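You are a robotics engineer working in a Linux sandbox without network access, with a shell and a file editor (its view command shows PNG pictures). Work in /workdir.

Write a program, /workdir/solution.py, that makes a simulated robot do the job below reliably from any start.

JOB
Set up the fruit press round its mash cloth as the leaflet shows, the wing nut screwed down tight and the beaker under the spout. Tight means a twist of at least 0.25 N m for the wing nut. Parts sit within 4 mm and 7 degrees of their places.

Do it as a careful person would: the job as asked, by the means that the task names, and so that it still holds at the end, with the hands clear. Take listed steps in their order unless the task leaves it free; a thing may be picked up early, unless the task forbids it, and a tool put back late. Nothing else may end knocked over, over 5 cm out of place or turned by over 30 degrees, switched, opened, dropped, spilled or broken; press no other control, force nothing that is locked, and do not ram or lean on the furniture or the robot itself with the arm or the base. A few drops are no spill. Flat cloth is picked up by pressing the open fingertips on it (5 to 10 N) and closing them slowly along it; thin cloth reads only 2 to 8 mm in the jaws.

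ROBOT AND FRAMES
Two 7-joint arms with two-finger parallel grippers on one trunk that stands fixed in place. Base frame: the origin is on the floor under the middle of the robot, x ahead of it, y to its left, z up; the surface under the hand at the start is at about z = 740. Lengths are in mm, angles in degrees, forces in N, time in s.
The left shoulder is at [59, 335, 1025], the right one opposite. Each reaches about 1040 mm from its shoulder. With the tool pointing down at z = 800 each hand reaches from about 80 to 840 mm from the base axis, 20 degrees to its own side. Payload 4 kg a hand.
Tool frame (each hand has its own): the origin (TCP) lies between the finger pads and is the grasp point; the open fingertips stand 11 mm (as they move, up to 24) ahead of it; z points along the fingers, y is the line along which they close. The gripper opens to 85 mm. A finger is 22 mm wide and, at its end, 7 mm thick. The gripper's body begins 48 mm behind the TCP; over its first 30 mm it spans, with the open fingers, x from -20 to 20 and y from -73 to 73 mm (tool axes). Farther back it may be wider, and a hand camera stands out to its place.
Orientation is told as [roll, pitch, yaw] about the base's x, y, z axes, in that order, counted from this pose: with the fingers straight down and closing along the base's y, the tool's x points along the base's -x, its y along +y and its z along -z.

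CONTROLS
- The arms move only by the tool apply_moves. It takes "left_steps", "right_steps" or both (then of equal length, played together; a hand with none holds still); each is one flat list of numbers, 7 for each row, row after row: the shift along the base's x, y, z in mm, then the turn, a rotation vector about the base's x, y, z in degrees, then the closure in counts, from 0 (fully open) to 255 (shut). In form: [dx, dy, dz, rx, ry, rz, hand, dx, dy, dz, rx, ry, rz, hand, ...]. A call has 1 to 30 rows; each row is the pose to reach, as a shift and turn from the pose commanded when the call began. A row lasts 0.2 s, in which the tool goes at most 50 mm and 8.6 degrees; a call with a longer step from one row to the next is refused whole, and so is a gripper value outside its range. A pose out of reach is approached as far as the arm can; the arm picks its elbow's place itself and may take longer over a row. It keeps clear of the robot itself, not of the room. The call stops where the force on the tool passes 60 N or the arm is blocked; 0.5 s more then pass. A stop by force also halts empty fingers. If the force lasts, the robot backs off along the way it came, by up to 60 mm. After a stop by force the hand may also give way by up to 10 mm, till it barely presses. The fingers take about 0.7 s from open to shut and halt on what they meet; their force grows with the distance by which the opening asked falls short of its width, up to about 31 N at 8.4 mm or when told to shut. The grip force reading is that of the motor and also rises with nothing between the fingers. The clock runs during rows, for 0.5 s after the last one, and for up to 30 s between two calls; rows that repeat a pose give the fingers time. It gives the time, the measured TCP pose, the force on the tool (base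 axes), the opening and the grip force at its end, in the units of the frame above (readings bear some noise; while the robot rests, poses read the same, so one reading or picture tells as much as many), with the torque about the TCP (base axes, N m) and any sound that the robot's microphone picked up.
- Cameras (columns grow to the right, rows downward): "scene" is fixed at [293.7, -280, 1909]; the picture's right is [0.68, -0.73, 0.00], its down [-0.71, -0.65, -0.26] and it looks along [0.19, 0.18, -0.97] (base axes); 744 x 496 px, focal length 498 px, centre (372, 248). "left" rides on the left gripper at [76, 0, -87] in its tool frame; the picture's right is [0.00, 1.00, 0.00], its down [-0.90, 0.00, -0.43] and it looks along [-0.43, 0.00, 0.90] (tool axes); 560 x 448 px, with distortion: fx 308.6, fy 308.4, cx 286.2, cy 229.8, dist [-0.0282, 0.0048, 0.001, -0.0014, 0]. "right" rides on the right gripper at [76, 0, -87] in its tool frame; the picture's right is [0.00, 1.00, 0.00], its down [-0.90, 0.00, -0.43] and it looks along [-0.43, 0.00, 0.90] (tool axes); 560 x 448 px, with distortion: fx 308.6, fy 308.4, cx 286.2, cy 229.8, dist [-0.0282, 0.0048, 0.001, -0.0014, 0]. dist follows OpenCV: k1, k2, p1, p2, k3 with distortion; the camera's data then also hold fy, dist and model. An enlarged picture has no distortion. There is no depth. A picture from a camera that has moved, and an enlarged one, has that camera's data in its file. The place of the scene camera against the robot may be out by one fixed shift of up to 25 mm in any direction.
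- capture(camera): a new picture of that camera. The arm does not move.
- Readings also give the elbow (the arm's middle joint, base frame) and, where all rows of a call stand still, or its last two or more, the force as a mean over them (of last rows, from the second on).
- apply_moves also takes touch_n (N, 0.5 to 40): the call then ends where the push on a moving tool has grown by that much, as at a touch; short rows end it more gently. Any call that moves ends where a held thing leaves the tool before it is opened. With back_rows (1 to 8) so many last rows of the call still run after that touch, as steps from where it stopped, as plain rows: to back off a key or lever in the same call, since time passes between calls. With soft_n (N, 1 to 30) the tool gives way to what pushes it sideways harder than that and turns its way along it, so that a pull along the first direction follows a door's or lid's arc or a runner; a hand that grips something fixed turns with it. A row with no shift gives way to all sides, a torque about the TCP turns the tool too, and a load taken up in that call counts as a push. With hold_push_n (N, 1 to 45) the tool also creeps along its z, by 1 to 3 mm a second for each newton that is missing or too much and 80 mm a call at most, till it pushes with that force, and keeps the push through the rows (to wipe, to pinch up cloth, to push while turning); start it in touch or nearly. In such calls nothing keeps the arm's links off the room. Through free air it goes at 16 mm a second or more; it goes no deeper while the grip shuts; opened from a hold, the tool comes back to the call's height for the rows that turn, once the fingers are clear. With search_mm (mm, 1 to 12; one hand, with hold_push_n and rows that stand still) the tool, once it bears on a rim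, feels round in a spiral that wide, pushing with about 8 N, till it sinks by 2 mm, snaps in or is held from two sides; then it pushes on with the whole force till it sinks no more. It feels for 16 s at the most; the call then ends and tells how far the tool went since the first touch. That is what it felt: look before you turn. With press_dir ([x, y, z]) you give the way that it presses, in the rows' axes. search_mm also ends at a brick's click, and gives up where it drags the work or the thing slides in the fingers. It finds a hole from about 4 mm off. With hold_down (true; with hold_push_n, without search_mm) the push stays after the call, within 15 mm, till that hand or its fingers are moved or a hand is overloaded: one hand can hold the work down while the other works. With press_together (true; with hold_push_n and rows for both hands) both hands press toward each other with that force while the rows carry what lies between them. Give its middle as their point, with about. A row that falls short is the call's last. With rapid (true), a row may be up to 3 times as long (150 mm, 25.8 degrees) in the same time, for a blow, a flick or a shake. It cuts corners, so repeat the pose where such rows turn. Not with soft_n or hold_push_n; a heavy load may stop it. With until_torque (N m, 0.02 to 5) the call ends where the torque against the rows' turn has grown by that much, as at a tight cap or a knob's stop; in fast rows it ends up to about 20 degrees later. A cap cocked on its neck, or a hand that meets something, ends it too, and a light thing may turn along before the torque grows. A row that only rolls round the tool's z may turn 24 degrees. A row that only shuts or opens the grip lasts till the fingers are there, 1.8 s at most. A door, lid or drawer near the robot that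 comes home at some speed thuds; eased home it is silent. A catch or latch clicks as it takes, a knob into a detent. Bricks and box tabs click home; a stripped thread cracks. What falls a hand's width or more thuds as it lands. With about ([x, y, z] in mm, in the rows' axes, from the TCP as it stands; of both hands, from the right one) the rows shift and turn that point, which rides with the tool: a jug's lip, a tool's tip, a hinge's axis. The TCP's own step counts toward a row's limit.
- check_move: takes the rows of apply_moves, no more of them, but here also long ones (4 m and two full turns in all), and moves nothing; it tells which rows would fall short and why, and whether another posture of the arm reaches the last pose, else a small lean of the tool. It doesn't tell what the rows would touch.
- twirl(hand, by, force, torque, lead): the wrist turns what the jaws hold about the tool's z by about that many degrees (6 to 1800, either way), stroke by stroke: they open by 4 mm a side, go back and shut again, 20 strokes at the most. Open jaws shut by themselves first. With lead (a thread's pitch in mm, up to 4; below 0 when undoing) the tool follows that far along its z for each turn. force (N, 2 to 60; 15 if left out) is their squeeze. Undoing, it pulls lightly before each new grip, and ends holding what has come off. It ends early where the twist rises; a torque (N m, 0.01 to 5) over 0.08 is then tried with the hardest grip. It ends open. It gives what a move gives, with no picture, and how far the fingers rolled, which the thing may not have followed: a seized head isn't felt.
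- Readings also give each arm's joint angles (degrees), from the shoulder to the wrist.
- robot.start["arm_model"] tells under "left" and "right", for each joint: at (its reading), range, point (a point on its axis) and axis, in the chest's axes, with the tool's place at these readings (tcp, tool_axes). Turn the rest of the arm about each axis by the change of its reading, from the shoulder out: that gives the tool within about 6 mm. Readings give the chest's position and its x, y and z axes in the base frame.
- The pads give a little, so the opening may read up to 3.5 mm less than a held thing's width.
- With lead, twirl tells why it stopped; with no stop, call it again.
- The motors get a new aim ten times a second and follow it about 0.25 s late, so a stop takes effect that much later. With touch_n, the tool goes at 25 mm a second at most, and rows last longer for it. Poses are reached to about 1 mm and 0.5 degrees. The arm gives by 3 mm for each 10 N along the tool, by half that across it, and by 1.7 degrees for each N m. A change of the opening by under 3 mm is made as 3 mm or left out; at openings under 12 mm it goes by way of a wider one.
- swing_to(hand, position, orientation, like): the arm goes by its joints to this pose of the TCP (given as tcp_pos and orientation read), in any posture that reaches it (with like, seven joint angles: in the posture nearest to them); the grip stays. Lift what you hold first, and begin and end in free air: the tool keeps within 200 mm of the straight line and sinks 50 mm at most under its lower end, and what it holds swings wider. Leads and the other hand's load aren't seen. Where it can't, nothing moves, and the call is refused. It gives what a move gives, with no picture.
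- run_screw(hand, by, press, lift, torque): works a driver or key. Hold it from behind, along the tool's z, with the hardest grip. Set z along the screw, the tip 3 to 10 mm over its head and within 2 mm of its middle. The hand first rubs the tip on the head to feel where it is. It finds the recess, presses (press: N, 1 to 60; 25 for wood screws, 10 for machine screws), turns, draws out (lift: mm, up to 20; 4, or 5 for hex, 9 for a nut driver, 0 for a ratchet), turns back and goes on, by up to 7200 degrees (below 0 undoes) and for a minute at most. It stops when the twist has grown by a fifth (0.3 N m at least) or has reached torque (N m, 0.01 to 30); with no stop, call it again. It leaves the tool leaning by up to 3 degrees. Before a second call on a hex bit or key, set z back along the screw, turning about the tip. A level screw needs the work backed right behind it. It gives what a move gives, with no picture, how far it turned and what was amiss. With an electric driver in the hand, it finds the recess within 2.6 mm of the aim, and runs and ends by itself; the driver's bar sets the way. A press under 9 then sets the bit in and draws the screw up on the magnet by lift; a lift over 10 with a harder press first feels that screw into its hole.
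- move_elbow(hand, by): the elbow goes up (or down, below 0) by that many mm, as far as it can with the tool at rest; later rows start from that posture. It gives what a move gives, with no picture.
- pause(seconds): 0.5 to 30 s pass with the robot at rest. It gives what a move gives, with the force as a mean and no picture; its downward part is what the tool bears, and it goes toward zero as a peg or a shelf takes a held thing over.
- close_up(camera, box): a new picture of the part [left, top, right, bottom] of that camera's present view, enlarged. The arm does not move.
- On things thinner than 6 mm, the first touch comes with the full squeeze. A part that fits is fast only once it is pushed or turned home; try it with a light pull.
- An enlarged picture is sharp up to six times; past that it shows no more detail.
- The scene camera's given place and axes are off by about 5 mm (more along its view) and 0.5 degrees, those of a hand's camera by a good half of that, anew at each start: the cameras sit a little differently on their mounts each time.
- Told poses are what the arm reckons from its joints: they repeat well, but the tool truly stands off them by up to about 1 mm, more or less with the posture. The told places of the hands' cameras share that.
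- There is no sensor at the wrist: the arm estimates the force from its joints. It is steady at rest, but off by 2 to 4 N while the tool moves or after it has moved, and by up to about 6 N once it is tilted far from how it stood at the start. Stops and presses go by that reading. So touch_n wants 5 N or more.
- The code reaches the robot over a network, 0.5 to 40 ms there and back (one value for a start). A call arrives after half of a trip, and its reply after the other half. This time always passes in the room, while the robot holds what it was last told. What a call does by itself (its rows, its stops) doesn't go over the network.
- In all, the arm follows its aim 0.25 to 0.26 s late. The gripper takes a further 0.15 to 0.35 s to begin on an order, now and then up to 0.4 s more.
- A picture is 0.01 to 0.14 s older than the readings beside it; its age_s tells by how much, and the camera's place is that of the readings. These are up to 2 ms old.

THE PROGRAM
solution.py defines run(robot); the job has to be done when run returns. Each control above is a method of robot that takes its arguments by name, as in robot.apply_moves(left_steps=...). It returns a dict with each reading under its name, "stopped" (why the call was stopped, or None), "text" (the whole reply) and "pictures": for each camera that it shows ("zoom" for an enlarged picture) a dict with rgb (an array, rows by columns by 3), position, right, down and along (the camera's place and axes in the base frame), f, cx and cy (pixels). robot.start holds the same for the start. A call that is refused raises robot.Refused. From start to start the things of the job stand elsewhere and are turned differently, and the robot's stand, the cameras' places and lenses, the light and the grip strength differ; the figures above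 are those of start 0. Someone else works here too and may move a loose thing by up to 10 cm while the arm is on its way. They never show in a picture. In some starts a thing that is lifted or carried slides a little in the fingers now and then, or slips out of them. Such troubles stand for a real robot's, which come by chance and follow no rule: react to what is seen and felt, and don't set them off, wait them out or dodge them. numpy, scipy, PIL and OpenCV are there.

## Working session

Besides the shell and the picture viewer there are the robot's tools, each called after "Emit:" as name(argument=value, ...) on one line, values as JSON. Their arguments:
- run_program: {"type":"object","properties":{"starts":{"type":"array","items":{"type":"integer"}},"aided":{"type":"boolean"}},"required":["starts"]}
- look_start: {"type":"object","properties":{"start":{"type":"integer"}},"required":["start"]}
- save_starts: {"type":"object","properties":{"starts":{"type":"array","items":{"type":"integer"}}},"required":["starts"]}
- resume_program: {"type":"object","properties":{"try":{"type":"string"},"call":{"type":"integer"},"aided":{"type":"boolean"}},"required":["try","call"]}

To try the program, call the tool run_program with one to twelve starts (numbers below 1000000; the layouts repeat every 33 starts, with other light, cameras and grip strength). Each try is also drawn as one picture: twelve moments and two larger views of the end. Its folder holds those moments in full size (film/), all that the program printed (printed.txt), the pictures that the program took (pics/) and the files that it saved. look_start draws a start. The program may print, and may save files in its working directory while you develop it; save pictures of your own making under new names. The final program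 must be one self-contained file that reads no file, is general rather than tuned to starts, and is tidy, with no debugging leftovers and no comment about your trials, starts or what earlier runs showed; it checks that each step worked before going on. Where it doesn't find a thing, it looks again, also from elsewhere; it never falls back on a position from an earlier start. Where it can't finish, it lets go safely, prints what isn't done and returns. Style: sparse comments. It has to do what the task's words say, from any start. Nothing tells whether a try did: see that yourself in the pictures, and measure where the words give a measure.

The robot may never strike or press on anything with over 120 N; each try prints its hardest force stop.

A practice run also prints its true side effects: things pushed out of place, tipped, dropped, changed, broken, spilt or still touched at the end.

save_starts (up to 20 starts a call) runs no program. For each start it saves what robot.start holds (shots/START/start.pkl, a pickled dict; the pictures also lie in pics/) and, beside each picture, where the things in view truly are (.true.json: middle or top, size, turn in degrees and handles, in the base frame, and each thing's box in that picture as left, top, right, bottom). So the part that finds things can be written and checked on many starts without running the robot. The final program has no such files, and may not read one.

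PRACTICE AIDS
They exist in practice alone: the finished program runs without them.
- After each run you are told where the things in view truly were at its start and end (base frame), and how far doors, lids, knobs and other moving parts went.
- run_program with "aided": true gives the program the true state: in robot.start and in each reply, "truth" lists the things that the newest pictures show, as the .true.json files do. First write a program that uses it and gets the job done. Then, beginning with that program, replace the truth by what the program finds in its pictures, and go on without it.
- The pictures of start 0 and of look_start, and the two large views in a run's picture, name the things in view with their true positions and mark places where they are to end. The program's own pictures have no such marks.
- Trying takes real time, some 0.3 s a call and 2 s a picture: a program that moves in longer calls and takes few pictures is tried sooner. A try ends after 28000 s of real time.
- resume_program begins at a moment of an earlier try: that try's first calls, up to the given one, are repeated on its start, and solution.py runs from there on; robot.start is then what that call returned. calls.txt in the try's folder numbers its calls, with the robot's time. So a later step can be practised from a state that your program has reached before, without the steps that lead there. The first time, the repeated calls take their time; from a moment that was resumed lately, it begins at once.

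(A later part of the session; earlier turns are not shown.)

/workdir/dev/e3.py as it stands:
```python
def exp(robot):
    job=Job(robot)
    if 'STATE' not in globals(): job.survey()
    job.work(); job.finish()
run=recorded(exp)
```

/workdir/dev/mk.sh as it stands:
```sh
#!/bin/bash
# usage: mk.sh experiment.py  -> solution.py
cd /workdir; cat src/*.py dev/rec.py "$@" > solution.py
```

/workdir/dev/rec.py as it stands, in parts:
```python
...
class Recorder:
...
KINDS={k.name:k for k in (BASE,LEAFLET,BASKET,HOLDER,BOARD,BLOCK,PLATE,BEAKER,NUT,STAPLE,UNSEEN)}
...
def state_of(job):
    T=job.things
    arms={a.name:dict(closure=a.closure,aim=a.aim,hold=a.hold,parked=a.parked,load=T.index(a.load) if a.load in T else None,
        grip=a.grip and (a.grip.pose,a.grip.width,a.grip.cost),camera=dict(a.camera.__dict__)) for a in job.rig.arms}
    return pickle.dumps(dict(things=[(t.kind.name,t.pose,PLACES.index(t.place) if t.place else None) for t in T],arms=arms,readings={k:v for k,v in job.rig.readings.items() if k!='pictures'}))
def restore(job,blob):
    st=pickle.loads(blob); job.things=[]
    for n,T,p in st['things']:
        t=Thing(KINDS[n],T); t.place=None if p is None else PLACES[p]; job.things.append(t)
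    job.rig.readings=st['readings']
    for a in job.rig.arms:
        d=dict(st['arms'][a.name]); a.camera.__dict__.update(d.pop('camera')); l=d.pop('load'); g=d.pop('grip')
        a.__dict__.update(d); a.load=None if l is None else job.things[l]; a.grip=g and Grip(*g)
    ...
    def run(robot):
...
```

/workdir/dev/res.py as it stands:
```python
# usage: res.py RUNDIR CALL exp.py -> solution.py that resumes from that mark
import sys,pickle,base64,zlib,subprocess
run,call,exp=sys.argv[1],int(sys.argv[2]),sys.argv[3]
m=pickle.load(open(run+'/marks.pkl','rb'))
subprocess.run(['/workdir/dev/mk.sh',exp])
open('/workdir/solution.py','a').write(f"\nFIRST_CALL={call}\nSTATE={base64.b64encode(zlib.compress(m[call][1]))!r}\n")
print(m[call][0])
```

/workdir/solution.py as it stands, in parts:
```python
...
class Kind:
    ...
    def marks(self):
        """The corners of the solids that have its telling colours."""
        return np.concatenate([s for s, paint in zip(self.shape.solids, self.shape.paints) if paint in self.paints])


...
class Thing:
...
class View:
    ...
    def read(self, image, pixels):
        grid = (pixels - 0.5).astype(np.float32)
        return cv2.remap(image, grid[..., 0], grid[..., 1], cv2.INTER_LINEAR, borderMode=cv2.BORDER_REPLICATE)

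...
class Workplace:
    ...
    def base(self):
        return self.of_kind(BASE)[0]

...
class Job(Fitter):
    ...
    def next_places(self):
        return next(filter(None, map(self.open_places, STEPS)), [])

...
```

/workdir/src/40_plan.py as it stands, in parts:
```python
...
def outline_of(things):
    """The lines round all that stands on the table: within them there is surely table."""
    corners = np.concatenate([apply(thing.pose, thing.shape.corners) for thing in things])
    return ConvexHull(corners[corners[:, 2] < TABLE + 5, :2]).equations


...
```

```bash
cd /workdir; cat dev/base.py; echo ------; cat dev/t_plan.py; echo ------; cat dev/t_mark.py; echo -----; cat dev/t_lying.py; echo -----; cat dev/t_survey.py; echo ----; cat dev/t_seek.py; ls runs shots
```

```text
import sys,pickle,json,glob,time
for f in sorted(glob.glob('/workdir/src/*.py')): exec(compile(open(f).read(),f,'exec'))
np.set_printoptions(suppress=True,linewidth=200,precision=2)
sys.path.insert(0,'/workdir/dev')
from truth import truth
NAMES={'press base':('base',(0,27.5)),'basket half':('basket',(-32.5,0)),'half board':('board',(-27.5,0)),'notched block':('block',(0,0)),'pressure plate':('plate',(0,0)),'juice beaker':('beaker',(0,0)),'wing nut':('nut',(0,0)),'staple block':('holder',(0,0)),'locking staple':('staple',(0,0))}
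def tpose(t):
    n,o=NAMES[t['name']]
    return n,shift(*t['centre'][:2],t['foot_top_z'][0]+(22 if n=='staple' else 0))@turn(z=t['yaw'])@shift(*o)
def tposes(k): return [tpose(t) for t in truth(k) if t['name'] in NAMES]
def save(ims,out,cols=2):
    ims=[np.dstack([i]*3) if i.ndim==2 else i for i in ims]
    w=max(i.shape[1] for i in ims);h=max(i.shape[0] for i in ims)
    rows=(len(ims)+cols-1)//cols
    W=np.zeros((h*rows,w*cols,3),np.uint8)
    for j,i in enumerate(ims): W[(j//cols)*h:(j//cols)*h+i.shape[0],(j%cols)*w:(j%cols)*w+i.shape[1]]=i
    cv2.imwrite(out,W[...,::-1])
def overlay(v,items,col=(0,255,255),s=1,im=None):
    if im is None: im=cv2.resize(v.rgb,None,fx=s,fy=s,interpolation=cv2.INTER_CUBIC)
    for sh,T in items:
        idx=v.visible(sh,T)
        for q in v.project(apply(T,sh.points[idx]))*s-0.5:
            cv2.circle(im,(int(q[0]*16),int(q[1]*16)),10,col,-1,cv2.LINE_AA,4)
    return im
def toolof(st,c):
    T=shift(*st[c+'_tcp_pos']); T[:3,:3]=Rotation.from_euler('xyz',st[c+'_orientation'],degrees=True).as_matrix()@DOWNWARD; return T
def start_views(k):
    st=pickle.load(open(f'/workdir/shots/{k}/start.pkl','rb')); V=[]
    for c in ('left','right'):
        v=View(st['pictures'][c],Camera()); v.tool=toolof(st,c); v.screens=[(gripper_shape(85),v.tool,3.)]; v.learn_cast(); V.append(v)
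    return V

KK=dict(base=BASE,basket=BASKET,board=BOARD,block=BLOCK,plate=PLATE,beaker=BEAKER,nut=NUT,holder=HOLDER,staple=STAPLE)

def load_log(d):
    out=[]
    with open(d+'/log.pkl','rb') as f:
        while f.peek(1): out.append(pickle.load(f))
    out=out[0] if isinstance(out[0],list) else out
    for name,kw,r,t in out:
        for v in (r.get('pictures') or {}).values() if isinstance(r,dict) else ():
            if isinstance(v['rgb'],str): v['rgb']=Lazy(d+'/'+v['rgb'])
    return out
class Lazy:
    def __init__(s,f): s.f=f
    def __array__(s,*a,**k): return cv2.imread(s.f)
def load_views(run,cams=None):
    L=load_log(run); V=[]; st=L[0][2]; cams=cams or {c:Camera() for c in('left','right','scene')}
    for n,kw,r,t in L[1:]:
        if isinstance(r,tuple): continue
        if 'clock' in r: st=r
        if n in('capture','close_up'):
            c=kw['camera']; v=View(list(r['pictures'].values())[0],cams[c]); v.kind=n; v.name=c
            if c!='scene':
                v.tool=toolof(st,c); v.gap=st[c+'_finger_gap']; v.screens=[(gripper_shape(round(v.gap)),v.tool,3.)]
            V.append(v)
    return V

KINDS={k.name:k for k in (BASE,LEAFLET,BASKET,HOLDER,BOARD,BLOCK,PLATE,BEAKER,NUT,STAPLE,UNSEEN)}
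PLACES=[p for st in STEPS for p in st]
def rundir(r): return sorted(glob.glob(f"/workdir/runs/{r}") or glob.glob(f"/workdir/runs/{r}*"))[0]
class Run:
    def __init__(s,r):
        s.dir=rundir(r); s.log=load_log(s.dir); s.marks=pickle.load(open(s.dir+'/marks.pkl','rb'))
        src=open(s.dir+'/solution.py').read(); s.first=int(src.split('FIRST_CALL=')[1].split()[0]) if '\nFIRST_CALL=' in src else 0
    def state(s,n):
        m=max([k for k in s.marks if k<=n] or [min(s.marks)]); st=pickle.loads(s.marks[m][1]); things=[]
        for name,T,p in st['things']:
            t=Thing(KINDS[name],T); t.place=None if p is None else PLACES[p]; things.append(t)
        cams={}
        for a,d in st['arms'].items():
            cams[a]=Camera(); cams[a].__dict__.update(d['camera'])
        return things,cams,st['arms']
    def reading(s,n):
        for name,kw,r,t in s.log[:n-s.first+1][::-1]:
            if not isinstance(r,tuple) and 'left_tcp_pos' in r: return r
    def view(s,n,cams=None):
        name,kw,r,t=s.log[n-s.first]; c=kw['camera']; cams=cams or s.state(n)[1]
        v=View(list(r['pictures'].values())[0],cams[c],name=='close_up'); st=s.reading(n); v.name=c; v.kind=name; v.n=n
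        v.tool=v.told@cams[c].tool; v.tcp=toolof(st,c); v.gap=st[c+'_finger_gap']; v.screens=[(gripper_shape(round(v.gap)),v.tool,1.5)]
        return v
    def pics(s): return [i+s.first for i,l in enumerate(s.log) if l[0] in('capture','close_up')]
def draw(v,things,s=2,box=None):
    im=cv2.resize(v.rgb,None,fx=s,fy=s,interpolation=cv2.INTER_CUBIC)
    for k,t in enumerate(things):
        idx=v.visible(t.shape,t.pose,screens_of(things,t))
        for q in v.project(apply(t.pose,t.shape.points[idx]))*s-0.5:
            cv2.circle(im,(int(q[0]*16),int(q[1]*16)),14,(255,255,0) if k==len(things)-1 else (0,255,255),-1,cv2.LINE_AA,4)
    if box is not None: im=im[int(box[1]*s):int(box[3]*s),int(box[0]*s):int(box[2]*s)]
    return im
------
exec(open('/workdir/dev/base.py').read())
import types
class Fake:
    start={f'{s}_{k}':v for s in SIDES for k,v in (('tcp_pos',[400,0,1000]),('orientation',[0,0,0]))}
def leaf(k):
    return []
for k in map(int,sys.argv[1:]):
    job=Job(Fake()); job.things=[Thing(KK[n],T) for n,T in tposes(k)]; out=[]; t0=time.time()
    if not job.of_kind(HOLDER):
        a,b=job.of_kind(STAPLE); job.things.append(Thing(HOLDER,shift(*(a.pose[:2,3]+b.pose[:2,3])/2,TABLE)@turn(z=heading(a.pose))))
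    while job.next_places() and len(out)<25:
        P=job.next_places()
        try: m=job.choose(P)
        except Setback as e:
            out.append(f'{P[0].name[:5]}:NONE'); c=[t for t in job.of_kind(P[0].kind) if not t.place]
            if not c: c=[Thing(P[0].kind,np.eye(4))]; job.things+=c
            c[0].place=P[0]; c[0].pose=job.base.pose@P[0].pose; continue
        t=m.thing; j=best_goal(m.side,t.kind,m.grip,m.spot,[x for x in job.things if x is not t])[1]
        t.pose=m.spot.poses[j]; t.place=m.spot.place; T=t.pose@m.grip.pose
        out.append(f"{t.place.name[:3] if t.place else 'VIA'}:{'L' if m.side>0 else 'R'}{m.cost:.1f}/{180-tilt(T):.0f}"+(f'w{m.grip.width}' if m.grip.width in(6,80) else ''))
    sp=job.choose_spanner()
    print(k,' '.join(out),f'span {sp.lean} {sp.cost:.1f} {time.time()-t0:.0f}s',flush=True)
------
# plans on from a mark's state: t_mark.py run:call
exec(open('/workdir/dev/base.py').read())
class Fake:
    start={f'{s}_{k}':v for s in SIDES for k,v in (('tcp_pos',[400,0,1000]),('orientation',[0,0,0]))}
for a in sys.argv[1:]:
    r,n=a.split(':'); M=pickle.load(open(rundir(r)+'/marks.pkl','rb')); st=pickle.loads(M[max(k for k in M if k<=int(n))][1])
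    job=Job(Fake()); job.things=[]
    for name,T,p in st['things']:
        t=Thing(KINDS[name],T); t.place=None if p is None else PLACES[p]; job.things.append(t)
    out=[]; t0=time.time(); P=job.next_places()
    while job.next_places() and job.next_places()[0].kind is P[0].kind and len(out)<6:
        try: m=job.choose(job.next_places())
        except Setback as e: out.append('NONE'); break
        u=m.thing; j=best_goal(m.side,u.kind,m.grip,m.spot,[x for x in job.things if x is not u])[1]; l0=180-tilt(m.source@m.grip.pose)
        u.pose=m.spot.poses[j]; u.place=m.spot.place; T=u.pose@m.grip.pose
        if m.spot.support and not u.place: u.pose=raised(u.pose,-4)
        out.append(f"{'PLACE' if u.place else 'bed' if u.toppled else 'stand'}:{'L' if m.side>0 else 'R'}{m.cost:.1f}/{l0:.0f}>{180-tilt(T):.0f}w{m.grip.width}")
    print(a,' '.join(out),f'{time.time()-t0:.0f}s',flush=True)
-----
exec(open('/workdir/dev/base.py').read())
class Fake:
    start={f'{s}_{k}':v for s in SIDES for k,v in (('tcp_pos',[400,0,1000]),('orientation',[0,0,0]))}
RESTS=dict(up=np.eye(4),side=ON_EDGE,back=turn(y=90),face=turn(y=-91.4),over=turn(x=180),roll=turn(y=14)@ON_EDGE,tips=turn(x=131),lying=turn(x=89))
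rng=np.random.default_rng(int(sys.argv[1]))
for name,ri in [a.split(':') for a in sys.argv[2:]]:
  K=KK[name]
  for rep in range(3):
    k=int(rng.integers(20))
    job=Job(Fake()); job.things=[Thing(KK[n],T) for n,T in tposes(k)]; out=[]; t0=time.time()
    if not job.of_kind(HOLDER):
        a,b=job.of_kind(STAPLE); job.things.append(Thing(HOLDER,shift(*(a.pose[:2,3]+b.pose[:2,3])/2,TABLE)@turn(z=heading(a.pose))))
    while job.next_places()[0].kind is not K or len(job.next_places())>1:
        P=job.next_places()[0]; c=[t for t in job.of_kind(P.kind) if not t.place]
        if not c: c=[Thing(P.kind,np.eye(4))]; job.things+=c
        c[0].place=P; c[0].pose=job.base.pose@P.pose
    c=[t for t in job.of_kind(K) if not t.place]
    if not c: continue
    t=c[0]; p0=t.pose[:2,3].copy(); board=ri.endswith('B')
    for _ in range(2000):
        if board: t.pose=job.base.pose@shift(rng.uniform(-105,105),rng.uniform(-155,100),14.2)@turn(z=rng.uniform(0,360))@K.shape.resting(RESTS[ri[:-1]])
        else: t.pose=shift(*(p0+rng.normal(0,60,2)),TABLE)@turn(z=rng.uniform(0,360))@K.shape.resting(RESTS[ri])
        if board and np.linalg.norm((t.middle-job.base.pose[:3,3])[:2])<100: continue
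        if (board or not job.on_press(t)) and all(o.shape.distance(apply(inverse(o.pose)@t.pose,t.shape.points)).min()>(1,-.2)[board] for o in job.things if o is not t): break
    at=(apply(inverse(job.base.pose),t.middle) if board else t.middle)[:2].round(); P=job.next_places()
    while not t.place and len(out)<5:
        try: m=job.choose(job.next_places())
        except Setback as e: out.append('NONE'); break
        u=m.thing; j=best_goal(m.side,u.kind,m.grip,m.spot,[x for x in job.things if x is not u])[1]
        l0=180-tilt(m.source@m.grip.pose)
        u.pose=m.spot.poses[j]; u.place=m.spot.place; T=u.pose@m.grip.pose
        if m.spot.support and not u.place: u.pose=raised(u.pose,-4)
        out.append(f"{'*' if u is not t else ''}{'PLACE' if u.place else 'bed' if u.toppled else 'stand'}:{'L' if m.side>0 else 'R'}{m.cost:.1f}/{l0:.0f}>{180-tilt(T):.0f}w{m.grip.width}")
    if "NONE" in out: pickle.dump([(x.kind.name,x.pose,PLACES.index(x.place) if x.place else None) for x in job.things],open(f"/tmp/none_{name}_{ri}_{k}.pkl","wb"))
    print(name,ri,k,at,' '.join(out),f'{time.time()-t0:.0f}s',flush=True)
-----
# replays the survey on logged views
exec(open('/workdir/dev/base.py').read())
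class Fake:
    start={f'{s}_{k}':v for s in SIDES for k,v in (('tcp_pos',[400,0,1000]),('orientation',[0,0,0]))}
LINES=[]; note=lambda *a: LINES.append(' '.join(map(str,a)))
for r in sys.argv[1:]:
    d=rundir(r); k=int(d.split('start')[1]); job=Job(Fake()); cams={a.name:a.camera for a in job.rig.arms}; cams['scene']=Camera()
    V=[v for v in load_views(d,cams) if v.name!='scene'][:14]; LINES.clear(); t0=time.time()
    for v in V[:8]: v.learn_cast()
    job.table_views=lambda variant=0: [] if variant else V[:8]
    job.base_views=lambda arms: V[8:]
    try: job.survey()
    except Exception as e: print('EXC',repr(e))
    T=[(KK[n],P) for n,P in tposes(k)] if k<20 else []
    miss=[K.name for K in (LEAFLET,STAPLE,*LOOSE) if job.missing(K)]
    bad=[(t.kind.name,t.pose[:2,3].round()) for t in job.things if any(K is t.kind for K,P in T) and not any(K is t.kind and np.linalg.norm(P[:2,3]-t.pose[:2,3])<4 for K,P in T)]
    nut=sorted((tuple(map(float,re.search(r'e(\S+) c(\S+) n(\S+)',l).groups())) for l in LINES if l.startswith('  wing nut')),key=lambda a:-a[0]*a[1]*min(a[2]/.5,1))
    err=[(job.base.pose-P)[:2,3] for K,P in T if K is BASE]; bf=[round(float(settle([v],Thing(BASE,job.base.pose),screens_of(job.things,job.base),np.full(6,.01),.4)),2) for v in V[8:]]
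    print(r,'missing',miss,'bad',bad,'base',err,bf,f'{time.time()-t0:.0f}s',flush=True)
----
# repeats every find_stray of a run and shows the best options
exec(open('/workdir/dev/base.py').read())
for r in sys.argv[1:]:
    R=Run(r); notes=open(R.dir+'/notes.txt').read().split('\n')
    for i,l in enumerate(notes):
        m=re.match(r'\[(\d+)\] SEEK (.*) at .* in (\d+) views: \[array\(\[(.*?)\]',l)
        if not m: continue
        n,K,c,p=int(m[1]),KINDS[m[2]],int(m[3]),np.array(eval(m[4]))
        found=[x for x in notes if x.startswith(f'[{n}] FOUND')]
        after=min([k for k in R.marks if k>=n and R.marks[k][0]=='step'] or [max(R.marks)])
        things,cams,arms=R.state(after)
        known=[t for t in things if not((t.kind is K or K is HOLDER and t.kind is STAPLE) and not t.place and np.linalg.norm(t.middle-p)<50)]
        V=[R.view(k,cams) for k in [k for k in R.pics() if k<=n][-c:]]
        LINES=[]; note=lambda *a: LINES.append(' '.join(map(str,a)).strip())
        slots=[h.pose@shift(x,0,30.3) for h in known if h.kind is HOLDER for x in(-32,32)] if K is STAPLE else []
        F=find_stray(V,K,p,known,slots)
        sc=[(float(re.search(r' e(\S+)',x)[1])**2*float(re.search(r' c(\S+)',x)[1]),int(re.search(r' t(\d+)',x)[1])) for x in LINES]
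        top=[]
        for s,t in sorted(sc,reverse=True):
            if all(abs(t-u)>8 for _,u in top): top.append((round(s,2),t))
        print(r,n,K.name,'was',found[0].split(']')[-1] if found else None,'now',[f'{heading(f.pose):.0f} t{tilt(f.pose):.0f}' for f in F],top[:3],flush=True)
runs:
002_start0
003_start0
004_start0
005_start0
006_start0
007_start0
008_start2
009_start1
009_start10
009_start11
009_start2
010_start2
011_start2
012_start2
013_start2
014_start2
015_start2
016_start2
017_start2
018_start2
019_start2
020_start0
020_start1
020_start11
020_start16
021_start16
022_start16
023_start1
023_start11
023_start16
023_start3
023_start4
023_start9
024_start1
024_start11
024_start16
024_start3
024_start4
024_start5
025_start10
025_start12
025_start13
025_start14
025_start15
025_start17
025_start18
025_start19
025_start2
025_start6
025_start7
025_start8
026_start0
026_start1
026_start16
026_start2
026_start6
026_start8
027_start10
027_start12
027_start18
027_start19
027_start3
027_start9
028_start10
028_start12
028_start18
028_start19
028_start9
029_start12
029_start13
029_start15
029_start3
029_start5
029_start7
030_start11
030_start12
030_start14
030_start16
030_start17
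030_start3
031_start1
031_start14
031_start16
031_start17
031_start4
031_start8
032_start1

shots:
0
1
10
11
12
13
14
15
16
17
18
19
2
3
4
5
6
7
8
9
```

```bash
cd /workdir; python - <<'E'
import re
def sub(f,a,b):
    s=open(f).read(); assert a in s,(f,a); open(f,'w').write(s.replace(a,b))
sub('dev/rec.py',"arms=arms,readings=","arms=arms,table=job.table,readings=")
sub('dev/rec.py',"    job.rig.readings=st['readings']\n","    job.rig.readings=st['readings']; job.table=st['table']\n")
open('dev/res.py','w').write('''# usage: res.py RUNDIR CALL exp.py -> solution.py that resumes from that mark
import sys,pickle,base64,zlib,subprocess
exec(open('/workdir/dev/base.py').read())
run_,call,exp=sys.argv[1],int(sys.argv[2]),sys.argv[3]
m=pickle.load(open(run_+'/marks.pkl','rb'))
st=pickle.loads(m[call][1])
if 'table' not in st: st['table']=outline_of([Thing(KINDS[n],T) for n,T,p in pickle.loads(m[min(m)][1])['things']])
subprocess.run(['/workdir/dev/mk.sh',exp])
open('/workdir/solution.py','a').write(f"\\nFIRST_CALL={call}\\nSTATE={base64.b64encode(zlib.compress(pickle.dumps(st)))!r}\\n")
print(m[call][0])
''')
sub('dev/t_plan.py',"    while job.next_places() and len(out)<25:","    job.table=outline_of(job.things)\n    while job.next_places() and len(out)<25:")
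sub('dev/t_lying.py',"    while job.next_places()[0].kind is not K","    job.table=outline_of(job.things)\n    while job.next_places()[0].kind is not K")
sub('dev/t_mark.py',"    out=[]; t0=time.time(); P=job.next_places()","    job.table=outline_of([Thing(KINDS[a],T) for a,T,p in pickle.loads(M[min(M)][1])['things']])\n    out=[]; t0=time.time(); P=job.next_places()")
E
export OMP_NUM_THREADS=1; (python dev/t_plan.py 0 1 2 3 4 5 6 7 8 9 > /tmp/p1.txt 2>&1 &  python dev/t_plan.py 10 11 12 13 14 15 16 17 18 19 > /tmp/p2.txt 2>&1; wait); cat /tmp/p1.txt /tmp/p2.txt
```

```text
0 bas:R0.4/24 bas:L0.7/24 sta:R0.6/8 sta:R2.2/16 hal:R1.5/8 hal:L1.6/8 low:R0.8/4 low:R1.7/24 upp:L0.8/12 upp:R0.9/4 pre:R0.8/16 win:R0.6/16 bea:R0.7/24 span 12 0.4 22s
1 bas:L0.8/24 bas:L2.7/40 sta:R1.9/16 sta:R4.4/32w6 hal:R2.6/32 hal:R3.9/40 low:R1.1/16 low:L1.4/20 upp:R3.0/40 upp:R3.5/24 pre:R1.5/24 win:R1.0/24 bea:L0.7/24 span 24 1.8 28s
2 bas:L0.4/24 bas:R0.7/24 sta:R0.4/8 sta:R0.5/8 hal:R1.5/8 hal:L1.6/8 low:L0.8/4 low:L0.8/4 upp:R0.8/4 upp:L1.3/24 pre:R0.3/8 win:R0.2/8 bea:R1.7/24 span 0 0.0 20s
3 bas:L0.4/24 bas:L0.5/24 sta:R0.4/8 sta:L1.9/24 hal:R1.5/8 hal:L2.9/8 low:L0.9/12 low:L2.0/32 upp:R0.8/12 upp:L1.0/16 pre:R1.0/16 win:R1.9/16 bea:R0.8/32 span 16 0.7 15s
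4 bas:L0.4/24 bas:L1.0/24 sta:R0.7/16 sta:L1.6/24 hal:L1.5/8 hal:L2.7/8 low:L0.8/4 low:L1.4/16 upp:R1.0/16 upp:L1.1/16 pre:R1.3/24 win:R1.4/32 bea:R0.7/24 span 8 0.2 19s
5 bas:L0.5/24 bas:L1.8/24 sta:R0.5/8 sta:R1.7/16 hal:L1.5/8 hal:R1.5/8 low:R0.8/4 low:R1.1/16 upp:R0.8/4 upp:L0.9/8 pre:R0.5/8 win:R0.6/16 bea:R0.7/24 span 10 0.3 16s
6 bas:L0.4/24 bas:L0.8/24 sta:R0.4/8 sta:L1.0/16 hal:L1.5/8 hal:L1.7/8 low:L0.8/4 low:L0.8/4 upp:R0.8/4 upp:L0.9/8 pre:L0.3/8 win:R0.6/16 bea:R0.7/24 span 0 0.0 18s
7 bas:L0.7/24 bas:L0.7/24 sta:R0.7/16 sta:L1.7/24 hal:L1.5/8 hal:R2.7/32 low:L0.8/4 low:L1.9/24 upp:L0.8/4 upp:L0.9/8 pre:L1.2/24 win:L0.9/16 bea:R0.7/24 span 10 0.3 23s
8 bas:L0.4/24 bas:L0.4/24 sta:R0.4/8 sta:L1.0/16 hal:L1.5/8 hal:L3.0/8 low:L0.8/4 low:L1.3/16 upp:R1.0/8 upp:L1.3/28 pre:L0.9/16 win:R0.8/24 bea:R0.7/24 span 8 0.2 14s
9 bas:L0.4/24 bas:L0.9/24 sta:R0.7/16 sta:L2.7/24 sta:R0.8/8 hal:L1.8/8 hal:R1.9/16 low:L1.4/24 low:R3.5/40 upp:L0.9/12 upp:R1.6/16 pre:R1.3/24 win:R0.8/24 bea:R0.7/24 span 20 1.2 28s
10 bas:L0.4/24 bas:L0.9/24 sta:R0.4/8 sta:R0.5/8 hal:L1.6/8 hal:L2.6/8 low:L0.8/4 low:R0.8/4 upp:R0.8/4 upp:R1.0/12 pre:R0.3/8 win:R0.2/8 bea:R0.7/24 span 0 0.0 21s
11 bas:L0.4/24 bas:R4.1/56 sta:R0.4/8 sta:R0.8/8 hal:L1.5/8 hal:L2.0/8 low:R0.8/4 low:R0.8/4 upp:R0.8/4 upp:R0.8/12 pre:R0.3/8 win:R0.3/8 bea:R3.2/24 span 2 0.0 19s
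12 bas:L0.4/24 bas:L0.4/24 sta:R0.4/8 sta:R0.8/16 hal:R1.5/8 hal:R1.5/8 low:R0.8/4 low:L0.9/12 upp:R1.5/4 upp:R1.8/4 pre:R0.3/8 win:R0.2/8 bea:R0.7/24 span 6 0.1 14s
13 bas:R0.4/24 bas:L0.4/24 sta:R0.4/8 sta:R1.9/16 hal:L2.1/16 hal:L2.2/8 low:R0.9/8 low:R1.5/24 upp:R1.6/12 upp:R1.8/4 pre:R0.8/16 win:R1.0/8 bea:R0.7/24 span 14 0.5 16s
14 bas:L0.7/24 bas:L0.7/24 sta:R0.4/8 sta:L1.1/16 hal:L1.5/8 hal:L1.6/8 low:L0.8/4 low:L1.0/16 upp:R0.9/12 upp:L1.4/16 pre:L0.8/16 win:L2.1/32 bea:R0.7/24 span 6 0.1 20s
15 bas:R0.6/24 bas:L0.7/24 sta:R0.6/8 sta:L1.5/24 hal:L1.5/8 hal:R1.8/16 low:L0.8/4 low:R1.8/32 upp:L0.9/8 upp:R0.9/12 pre:R1.3/24 win:R0.8/24 bea:L0.7/24 span 10 0.3 17s
16 bas:L0.7/24 bas:L1.1/32 sta:R0.5/8 sta:R2.0/16 hal:R2.1/8 VIA:L0.7/0 hal:R1.5/8 low:R0.8/4 low:L1.8/32 upp:R0.9/8 upp:R1.0/4 pre:R0.4/8 win:R0.3/8 bea:R0.7/24 span 8 0.2 38s
17 bas:L0.6/24 bas:L0.9/24 sta:R0.4/8 sta:R3.1/24 hal:L1.5/8 hal:L3.0/8 low:R0.9/12 low:R2.0/32 upp:R1.5/28 upp:L1.7/24 pre:R1.1/16 win:R1.5/24 bea:L0.7/24 span 14 0.6 16s
18 bas:L0.4/24 bas:L0.5/24 sta:R0.4/8 sta:R1.2/16 hal:L1.5/8 hal:L1.8/16 low:R0.8/4 low:R1.3/16 upp:L0.8/4 upp:R0.8/4 pre:R0.5/8 win:R1.1/8 bea:R0.7/24 span 10 0.3 19s
19 bas:L0.6/24 bas:L0.7/24 sta:R0.4/8 sta:R0.7/16 hal:L1.5/8 hal:L1.5/8 low:L0.8/4 low:L0.8/4 upp:R0.8/4 upp:R2.3/4 pre:L0.3/8 win:R0.5/8 bea:R0.7/24 span 2 0.0 37s
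```

```bash
cd /workdir; export OMP_NUM_THREADS=1; (python dev/t_survey.py 030_start11 030_start12 030_start14 030_start16 030_start17 030_start3 028_start10 028_start18 028_start19 > /tmp/p1.txt 2>&1 &  python dev/t_survey.py 031_start1 031_start4 031_start8 029_start13 029_start15 029_start5 029_start7 028_start9 026_start2 > /tmp/p2.txt 2>&1; wait); cat /tmp/p1.txt /tmp/p2.txt
```

```text
030_start11 missing [] bad [] base [array([-0.43, -0.57])] [0.79, 0.89, 0.73, 0.69, 0.79, 0.6] 34s
030_start12 missing [] bad [] base [array([0.56, 1.02])] [0.77, 0.83, 0.73, 0.8, 0.88, 0.41] 28s
030_start14 missing [] bad [] base [array([ 0.2 , -1.03])] [0.83, 0.83, 0.78, 0.71, 0.86, 0.81] 31s
030_start16 missing [] bad [] base [array([ 1.8 , -1.13])] [0.74, 0.84, 0.79, 0.77, 0.85, 0.66] 28s
030_start17 missing [] bad [] base [array([0.53, 0.66])] [0.92, 0.91, 0.87, 0.91, 0.9, 0.86] 32s
030_start3 missing [] bad [] base [array([-1.67,  0.42])] [0.79, 0.84, 0.87, 0.85, 0.89, 0.84] 31s
Traceback (most recent call last):
  File "/workdir/dev/t_survey.py", line 8, in <module>
    V=[v for v in load_views(d,cams) if v.name!='scene'][:14]; LINES.clear(); t0=time.time()
                  ~~~~~~~~~~^^^^^^^^
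  File "<string>", line 48, in load_views
  File "<string>", line 37, in load_log
FileNotFoundError: [Errno 2] No such file or directory: '/workdir/runs/028_start10/log.pkl'
EXC Setback('the press base is not in sight')
Traceback (most recent call last):
  File "/workdir/dev/t_survey.py", line 18, in <module>
    err=[(job.base.pose-P)[:2,3] for K,P in T if K is BASE]; bf=[round(float(settle([v],Thing(BASE,job.base.pose),screens_of(job.things,job.base),np.full(6,.01),.4)),2) for v in V[8:]]
          ^^^^^^^^
  File "/workdir/src/60_scene.py", line 23, in base
    return self.of_kind(BASE)[0]
           ~~~~~~~~~~~~~~~~~~^^^
IndexError: list index out of range
```

```bash
cd /workdir; grep -n "base fits\|press base" runs/031_start1/notes.txt | head; ls runs/028_start10 | head -20; df -h /workdir | tail -1; du -sh runs
```

```text
11:[18]   press base [753.  -5. 863.] 169 t0 e0.40 c0.87 n3.3
20:[32] base fits [0.4  0.19 0.43 0.55 0.44 0.36 0.11 0.18 0.14 0.12 0.14 0.09]
30:[49]   press base [722.  55. 863.] 167 t0 e0.45 c0.85 n3.3
39:[63] base fits [0.8  0.92 0.74 0.87 0.74 0.87 0.87 0.89 0.88 0.84 0.82]
67:[63] press base [716.2  27.9 739.9] 166.5 0.01
calls.txt
film.png
marks.pkl
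notes.txt
printed.txt
sk_033_confirm0.jpg
sk_043_sight0.jpg
sk_046_sight0.jpg
sk_050_verify0.jpg
sk_052_confirm0.jpg
sk_061_sight0.jpg
sk_064_sight0.jpg
sk_068_verify0.jpg
sk_072_confirm0.jpg
sk_072_confirm1.jpg
sk_084_sight0.jpg
sk_084_sight1.jpg
sk_087_sight0.jpg
sk_087_sight1.jpg
sk_092_verify0.jpg
/dev/vda        252G  4.5G   77G   6% /
3.0G	runs
```

```bash
cd /workdir; ls runs/*/log.pkl | tr '\n' ' '; export OMP_NUM_THREADS=1; (python dev/t_survey.py 031_start14 031_start16 031_start17 029_start12 029_start3 > /tmp/p1.txt 2>&1 &  python dev/t_survey.py 031_start4 031_start8 029_start13 029_start15 029_start5 029_start7 > /tmp/p2.txt 2>&1; wait); cat /tmp/p1.txt /tmp/p2.txt
```

```text
runs/005_start0/log.pkl runs/007_start0/log.pkl runs/008_start2/log.pkl runs/009_start1/log.pkl runs/009_start10/log.pkl runs/009_start11/log.pkl runs/009_start2/log.pkl runs/010_start2/log.pkl runs/011_start2/log.pkl runs/012_start2/log.pkl runs/013_start2/log.pkl runs/014_start2/log.pkl runs/015_start2/log.pkl runs/016_start2/log.pkl runs/017_start2/log.pkl runs/018_start2/log.pkl runs/019_start2/log.pkl runs/021_start16/log.pkl runs/022_start16/log.pkl runs/023_start3/log.pkl runs/030_start11/log.pkl runs/030_start12/log.pkl runs/030_start14/log.pkl runs/030_start16/log.pkl runs/030_start17/log.pkl runs/030_start3/log.pkl runs/031_start1/log.pkl runs/031_start14/log.pkl runs/031_start16/log.pkl runs/031_start17/log.pkl runs/031_start4/log.pkl runs/031_start8/log.pkl runs/032_start1/log.pkl 031_start14 missing [] bad [] base [array([ 0.22, -0.99])] [0.85, 0.86, 0.78, 0.72, 0.88, 0.85] 35s
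031_start16 missing [] bad [] base [array([ 1.83, -0.95])] [0.77, 0.87, 0.77, 0.73, 0.85, 0.73] 30s
031_start17 missing [] bad [] base [array([0.55, 0.72])] [0.9, 0.9, 0.87, 0.92, 0.89, 0.87] 33s
Traceback (most recent call last):
  File "/workdir/dev/t_survey.py", line 8, in <module>
    V=[v for v in load_views(d,cams) if v.name!='scene'][:14]; LINES.clear(); t0=time.time()
                  ~~~~~~~~~~^^^^^^^^
  File "<string>", line 48, in load_views
  File "<string>", line 37, in load_log
FileNotFoundError: [Errno 2] No such file or directory: '/workdir/runs/029_start12/log.pkl'
031_start4 missing [] bad [] base [array([-0.57,  1.19])] [0.92, 0.85, 0.88, 0.82, 0.9, 0.86] 33s
031_start8 missing [] bad [] base [array([-0.25, -0.27])] [0.81, 0.86, 0.83, 0.85, 0.87, 0.8] 35s
Traceback (most recent call last):
  File "/workdir/dev/t_survey.py", line 8, in <module>
    V=[v for v in load_views(d,cams) if v.name!='scene'][:14]; LINES.clear(); t0=time.time()
                  ~~~~~~~~~~^^^^^^^^
  File "<string>", line 48, in load_views
  File "<string>", line 37, in load_log
FileNotFoundError: [Errno 2] No such file or directory: '/workdir/runs/029_start13/log.pkl'
```

```bash
cd /workdir; dev/mk.sh dev/e3.py; python -c "import ast;ast.parse(open('solution.py').read())"; tail -c 300 src/75_nut.py | od -c | tail -3
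```

```text
0000420       n   u   t   "   )  \n                                   r
0000440   e   t   u   r   n       F   a   l   s   e  \n
0000454
```

Emit:
run_program(starts=[34,49,42,44,37,41])

```text
start 34: the program ran to its end; ended at 1362 s after 650 calls; force stops 0; side effects: none; picture: runs/033_start34/film.png
truly, at the start (base frame, mm): press base middle [754.0, -4.0, 863.0], turned 168.0 degrees; basket half middle [670.0, 256.0, 786.0], turned 82.0 degrees; locking staple middle [730.0, -227.0, 767.0], turned -92.0 degrees; basket half middle [652.0, 428.0, 786.0], turned -21.0 degrees; locking staple middle [728.0, -291.0, 767.0], turned -92.0 degrees; half board middle [524.0, 150.0, 753.0], turned -88.0 degrees; half board middle [518.0, 367.0, 753.0], turned 174.0 degrees; notched block middle [525.0, 10.0, 750.0], turned -15.0 degrees; notched block middle [790.0, -280.0, 750.0], turned 109.0 degrees; notched block middle [475.0, -203.0, 750.0], turned -76.0 degrees; notched block middle [585.0, -391.0, 750.0], turned -67.0 degrees; pressure plate middle [664.0, -494.0, 750.0], turned 96.0 degrees; juice beaker middle [566.0, -283.0, 766.0], turned 135.0 degrees; wing nut middle [553.0, -146.0, 755.0], turned 127.0 degrees
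truly, at the end (base frame, mm): press base middle [705.0, 61.0, 863.0], turned 165.0 degrees; basket half middle [729.0, 25.0, 864.0], turned -15.0 degrees; locking staple middle [716.0, 108.0, 899.0], turned 166.0 degrees; basket half middle [665.0, 42.0, 864.0], turned 166.0 degrees; locking staple middle [678.0, -38.0, 899.0], turned -14.0 degrees; half board middle [724.0, 27.0, 901.0], turned -15.0 degrees; half board middle [670.0, 42.0, 901.0], turned 164.0 degrees; notched block middle [721.0, 29.0, 932.0], turned 75.0 degrees; notched block middle [674.0, 41.0, 932.0], turned -105.0 degrees; notched block middle [703.0, 57.0, 918.0], turned -15.0 degrees; notched block middle [690.0, 11.0, 918.0], turned 165.0 degrees; pressure plate middle [697.0, 35.0, 952.0], turned 47.0 degrees; juice beaker middle [731.0, 156.0, 780.0], turned 123.0 degrees; wing nut middle [697.0, 34.0, 977.0], turned 151.0 degrees
Setback: the arm was stopped: stopped in row 4 (left hand): the held thing left the tool; the commanded pose is now the measured one
Setback: the arm was stopped: stopped in row 14 (left hand): the held thing left the tool; the commanded pose is now the measured one
Setback: the basket half did not come up
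Setback: the arm was stopped: stopped in row 5 (right hand): the held thing left the tool; the commanded pose is now the measured one
Setback: the notched block did not come up
The fruit press is set up.
MB 539 calls 650 real time 1704 cpu 266

start 49: the program ran to its end; ended at 818 s after 429 calls; force stops 0; side effects: none; picture: runs/033_start49/film.png
truly, at the start (base frame, mm): press base middle [627.0, -107.0, 863.0], turned -82.0 degrees; basket half middle [735.0, 136.0, 786.0], turned 163.0 degrees; locking staple middle [583.0, -342.0, 767.0], turned -90.0 degrees; basket half middle [699.0, 338.0, 786.0], turned -105.0 degrees; locking staple middle [582.0, -406.0, 767.0], turned -90.0 degrees; half board middle [434.0, 183.0, 753.0], turned -177.0 degrees; half board middle [513.0, 317.0, 753.0], turned -93.0 degrees; notched block middle [410.0, -427.0, 750.0], turned 46.0 degrees; notched block middle [422.0, -128.0, 750.0], turned -120.0 degrees; notched block middle [499.0, -435.0, 750.0], turned -85.0 degrees; notched block middle [398.0, -313.0, 750.0], turned 42.0 degrees; pressure plate middle [682.0, -579.0, 750.0], turned -52.0 degrees; juice beaker middle [722.0, -424.0, 766.0], turned -11.0 degrees; wing nut middle [566.0, -538.0, 755.0], turned 37.0 degrees; staple block middle [583.0, -374.0, 755.0], turned -90.0 degrees
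truly, at the end (base frame, mm): press base middle [627.0, -107.0, 863.0], turned -82.0 degrees; basket half middle [650.0, -71.0, 864.0], turned 98.0 degrees; locking staple middle [580.0, -114.0, 899.0], turned -82.0 degrees; basket half middle [660.0, -135.0, 864.0], turned -82.0 degrees; locking staple middle [731.0, -93.0, 899.0], turned -82.0 degrees; half board middle [651.0, -75.0, 901.0], turned 98.0 degrees; half board middle [658.0, -131.0, 901.0], turned -82.0 degrees; notched block middle [631.0, -106.0, 918.0], turned -83.0 degrees; notched block middle [659.0, -128.0, 932.0], turned 8.0 degrees; notched block middle [679.0, -100.0, 918.0], turned -82.0 degrees; notched block middle [652.0, -80.0, 932.0], turned -172.0 degrees; pressure plate middle [655.0, -103.0, 951.0], turned -62.0 degrees; juice beaker middle [530.0, -121.0, 780.0], turned -114.0 degrees; wing nut middle [655.0, -103.0, 976.0], turned -49.0 degrees; staple block middle [583.0, -374.0, 755.0], turned -90.0 degrees
The fruit press is set up.
MB 448 calls 429 real time 1120 cpu 113

start 42: the program ran to its end; ended at 1174 s after 572 calls; force stops 0; side effects: none; picture: runs/033_start42/film.png
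truly, at the start (base frame, mm): press base middle [681.0, 29.0, 863.0], turned -93.0 degrees; basket half middle [704.0, 269.0, 786.0], turned 122.0 degrees; locking staple middle [679.0, -146.0, 767.0], turned -72.0 degrees; basket half middle [752.0, 455.0, 786.0], turned 4.0 degrees; locking staple middle [698.0, -207.0, 767.0], turned -72.0 degrees; half board middle [405.0, 199.0, 753.0], turned -109.0 degrees; half board middle [618.0, 455.0, 753.0], turned -122.0 degrees; notched block middle [456.0, -20.0, 750.0], turned -92.0 degrees; notched block middle [480.0, -321.0, 750.0], turned -32.0 degrees; notched block middle [607.0, -226.0, 750.0], turned -122.0 degrees; notched block middle [774.0, -238.0, 750.0], turned 127.0 degrees; pressure plate middle [549.0, -444.0, 750.0], turned 179.0 degrees; juice beaker middle [581.0, -352.0, 766.0], turned -20.0 degrees; wing nut middle [511.0, -232.0, 755.0], turned -71.0 degrees; staple block middle [689.0, -177.0, 755.0], turned -72.0 degrees
truly, at the end (base frame, mm): press base middle [681.0, 29.0, 863.0], turned -93.0 degrees; basket half middle [711.0, 60.0, 864.0], turned 86.0 degrees; locking staple middle [633.0, 33.0, 899.0], turned -95.0 degrees; basket half middle [707.0, -6.0, 864.0], turned -94.0 degrees; locking staple middle [785.0, 22.0, 899.0], turned -94.0 degrees; half board middle [708.0, 0.0, 901.0], turned -93.0 degrees; half board middle [710.0, 55.0, 901.0], turned 87.0 degrees; notched block middle [710.0, 52.0, 932.0], turned 177.0 degrees; notched block middle [686.0, 28.0, 918.0], turned -92.0 degrees; notched block middle [733.0, 27.0, 918.0], turned -93.0 degrees; notched block middle [709.0, 4.0, 932.0], turned 177.0 degrees; pressure plate middle [709.0, 27.0, 952.0], turned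 116.0 degrees; juice beaker middle [583.0, 36.0, 780.0], turned -133.0 degrees; wing nut middle [709.0, 27.0, 977.0], turned -39.0 degrees
Setback: the basket half did not come up
Setback: the arm was stopped: stopped in row 11 (left hand): the held thing left the tool; the commanded pose is now the measured one
Setback: the notched block did not come up
The fruit press is set up.
MB 506 calls 572 real time 1648 cpu 331

start 44: the program ran to its end; ended at 830 s after 298 calls; force stops 0; side effects: none; picture: runs/033_start44/film.png
truly, at the start (base frame, mm): press base middle [585.0, 2.0, 863.0], turned 91.0 degrees; basket half middle [921.0, 108.0, 786.0], turned -34.0 degrees; locking staple middle [658.0, -188.0, 767.0], turned -93.0 degrees; basket half middle [791.0, 345.0, 786.0], turned 117.0 degrees; locking staple middle [654.0, -252.0, 767.0], turned -93.0 degrees; half board middle [596.0, 224.0, 753.0], turned -91.0 degrees; half board middle [620.0, 357.0, 753.0], turned -58.0 degrees; notched block middle [642.0, -398.0, 750.0], turned 84.0 degrees; notched block middle [755.0, -281.0, 750.0], turned 178.0 degrees; notched block middle [771.0, -387.0, 750.0], turned -53.0 degrees; notched block middle [703.0, -485.0, 750.0], turned 123.0 degrees; pressure plate middle [543.0, -368.0, 750.0], turned -150.0 degrees; juice beaker middle [804.0, -193.0, 766.0], turned 45.0 degrees; wing nut middle [565.0, -250.0, 755.0], turned 144.0 degrees; staple block middle [656.0, -220.0, 755.0], turned -93.0 degrees
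truly, at the end (base frame, mm): press base middle [585.0, 2.0, 863.0], turned 91.0 degrees; basket half middle [558.0, -32.0, 864.0], turned -90.0 degrees; locking staple middle [658.0, -188.0, 767.0], turned -93.0 degrees; basket half middle [836.0, 272.0, 771.0], turned -63.0 degrees; locking staple middle [654.0, -252.0, 767.0], turned -93.0 degrees; half board middle [596.0, 224.0, 753.0], turned -91.0 degrees; half board middle [620.0, 357.0, 753.0], turned -58.0 degrees; notched block middle [642.0, -398.0, 750.0], turned 84.0 degrees; notched block middle [755.0, -281.0, 750.0], turned 178.0 degrees; notched block middle [771.0, -387.0, 750.0], turned -53.0 degrees; notched block middle [703.0, -485.0, 750.0], turned 123.0 degrees; pressure plate middle [543.0, -368.0, 750.0], turned -150.0 degrees; juice beaker middle [804.0, -193.0, 766.0], turned 45.0 degrees; wing nut middle [565.0, -250.0, 755.0], turned 144.0 degrees
Setback: the arm was stopped: stopped in row 6 (left hand): the held thing left the tool; the commanded pose is now the measured one
Setback: the basket half could not be taken to its place from where it lay
Setback: the basket half could not be taken to its place from where it lay
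Setback: the basket half could not be taken to its place from where it lay
Setback: the basket half could not be taken to its place from where it lay
Setback: the basket half could not be taken to its place from where it lay
Setback: the basket half could not be taken to its place from where it lay
Not done: basket half, staple, staple, half board, half board, lower block, lower block, upper block, upper block, pressure plate, wing nut, beaker, tightening the wing nut
MB 453 calls 298 real time 1034 cpu 243

start 37: the program ran to its end; ended at 775 s after 411 calls; force stops 0; side effects: none; picture: runs/033_start37/film.png
truly, at the start (base frame, mm): press base middle [625.0, 104.0, 863.0], turned -92.0 degrees; basket half middle [642.0, 345.0, 786.0], turned 94.0 degrees; locking staple middle [695.0, -103.0, 767.0], turned -90.0 degrees; basket half middle [613.0, 536.0, 786.0], turned -7.0 degrees; locking staple middle [695.0, -167.0, 767.0], turned -90.0 degrees; half board middle [446.0, 305.0, 753.0], turned -25.0 degrees; half board middle [454.0, 551.0, 753.0], turned -60.0 degrees; notched block middle [458.0, -56.0, 750.0], turned -6.0 degrees; notched block middle [512.0, -245.0, 750.0], turned -24.0 degrees; notched block middle [773.0, -224.0, 750.0], turned 45.0 degrees; notched block middle [608.0, -104.0, 750.0], turned -110.0 degrees; pressure plate middle [643.0, -306.0, 750.0], turned -169.0 degrees; juice beaker middle [531.0, -160.0, 766.0], turned 4.0 degrees; wing nut middle [774.0, -81.0, 755.0], turned 141.0 degrees
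truly, at the end (base frame, mm): press base middle [625.0, 104.0, 863.0], turned -92.0 degrees; basket half middle [654.0, 136.0, 864.0], turned 88.0 degrees; locking staple middle [729.0, 101.0, 899.0], turned -91.0 degrees; basket half middle [652.0, 71.0, 864.0], turned -91.0 degrees; locking staple middle [577.0, 105.0, 899.0], turned -92.0 degrees; half board middle [654.0, 132.0, 901.0], turned 88.0 degrees; half board middle [652.0, 75.0, 901.0], turned -92.0 degrees; notched block middle [629.0, 104.0, 918.0], turned -92.0 degrees; notched block middle [677.0, 103.0, 918.0], turned -92.0 degrees; notched block middle [653.0, 80.0, 932.0], turned -1.0 degrees; notched block middle [654.0, 127.0, 932.0], turned -2.0 degrees; pressure plate middle [653.0, 103.0, 952.0], turned -18.0 degrees; juice beaker middle [526.0, 107.0, 780.0], turned 136.0 degrees; wing nut middle [652.0, 103.0, 977.0], turned -157.0 degrees
The fruit press is set up.
MB 448 calls 411 real time 1042 cpu 95

start 41: the program ran to its end; ended at 884 s after 473 calls; force stops 0; side effects: none; picture: runs/033_start41/film.png
truly, at the start (base frame, mm): press base middle [612.0, 70.0, 863.0], turned -92.0 degrees; basket half middle [705.0, 278.0, 786.0], turned 59.0 degrees; locking staple middle [660.0, -113.0, 767.0], turned -101.0 degrees; basket half middle [680.0, 461.0, 786.0], turned -137.0 degrees; locking staple middle [648.0, -176.0, 767.0], turned -101.0 degrees; half board middle [540.0, 288.0, 753.0], turned 144.0 degrees; half board middle [456.0, 449.0, 753.0], turned 94.0 degrees; notched block middle [552.0, -108.0, 750.0], turned -63.0 degrees; notched block middle [548.0, -214.0, 750.0], turned -5.0 degrees; notched block middle [622.0, -343.0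, 750.0], turned -149.0 degrees; notched block middle [624.0, -273.0, 750.0], turned -20.0 degrees; pressure plate middle [480.0, -309.0, 750.0], turned -177.0 degrees; juice beaker middle [769.0, -131.0, 766.0], turned -88.0 degrees; wing nut middle [785.0, -282.0, 755.0], turned -50.0 degrees; staple block middle [654.0, -144.0, 755.0], turned -101.0 degrees
truly, at the end (base frame, mm): press base middle [612.0, 70.0, 863.0], turned -92.0 degrees; basket half middle [641.0, 102.0, 864.0], turned 90.0 degrees; locking staple middle [716.0, 68.0, 899.0], turned -92.0 degrees; basket half middle [639.0, 36.0, 864.0], turned -91.0 degrees; locking staple middle [564.0, 70.0, 899.0], turned -93.0 degrees; half board middle [639.0, 41.0, 901.0], turned -91.0 degrees; half board middle [640.0, 97.0, 901.0], turned 88.0 degrees; notched block middle [616.0, 70.0, 918.0], turned -91.0 degrees; notched block middle [664.0, 68.0, 918.0], turned -92.0 degrees; notched block middle [639.0, 45.0, 932.0], turned 178.0 degrees; notched block middle [640.0, 93.0, 932.0], turned 177.0 degrees; pressure plate middle [638.0, 69.0, 952.0], turned 98.0 degrees; juice beaker middle [514.0, 73.0, 780.0], turned 168.0 degrees; wing nut middle [639.0, 69.0, 977.0], turned -3.0 degrees
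Setback: the arm was stopped: stopped in row 8 (left hand): the held thing left the tool; the commanded pose is now the measured one
The fruit press is set up.
MB 506 calls 473 real time 1242 cpu 128
```

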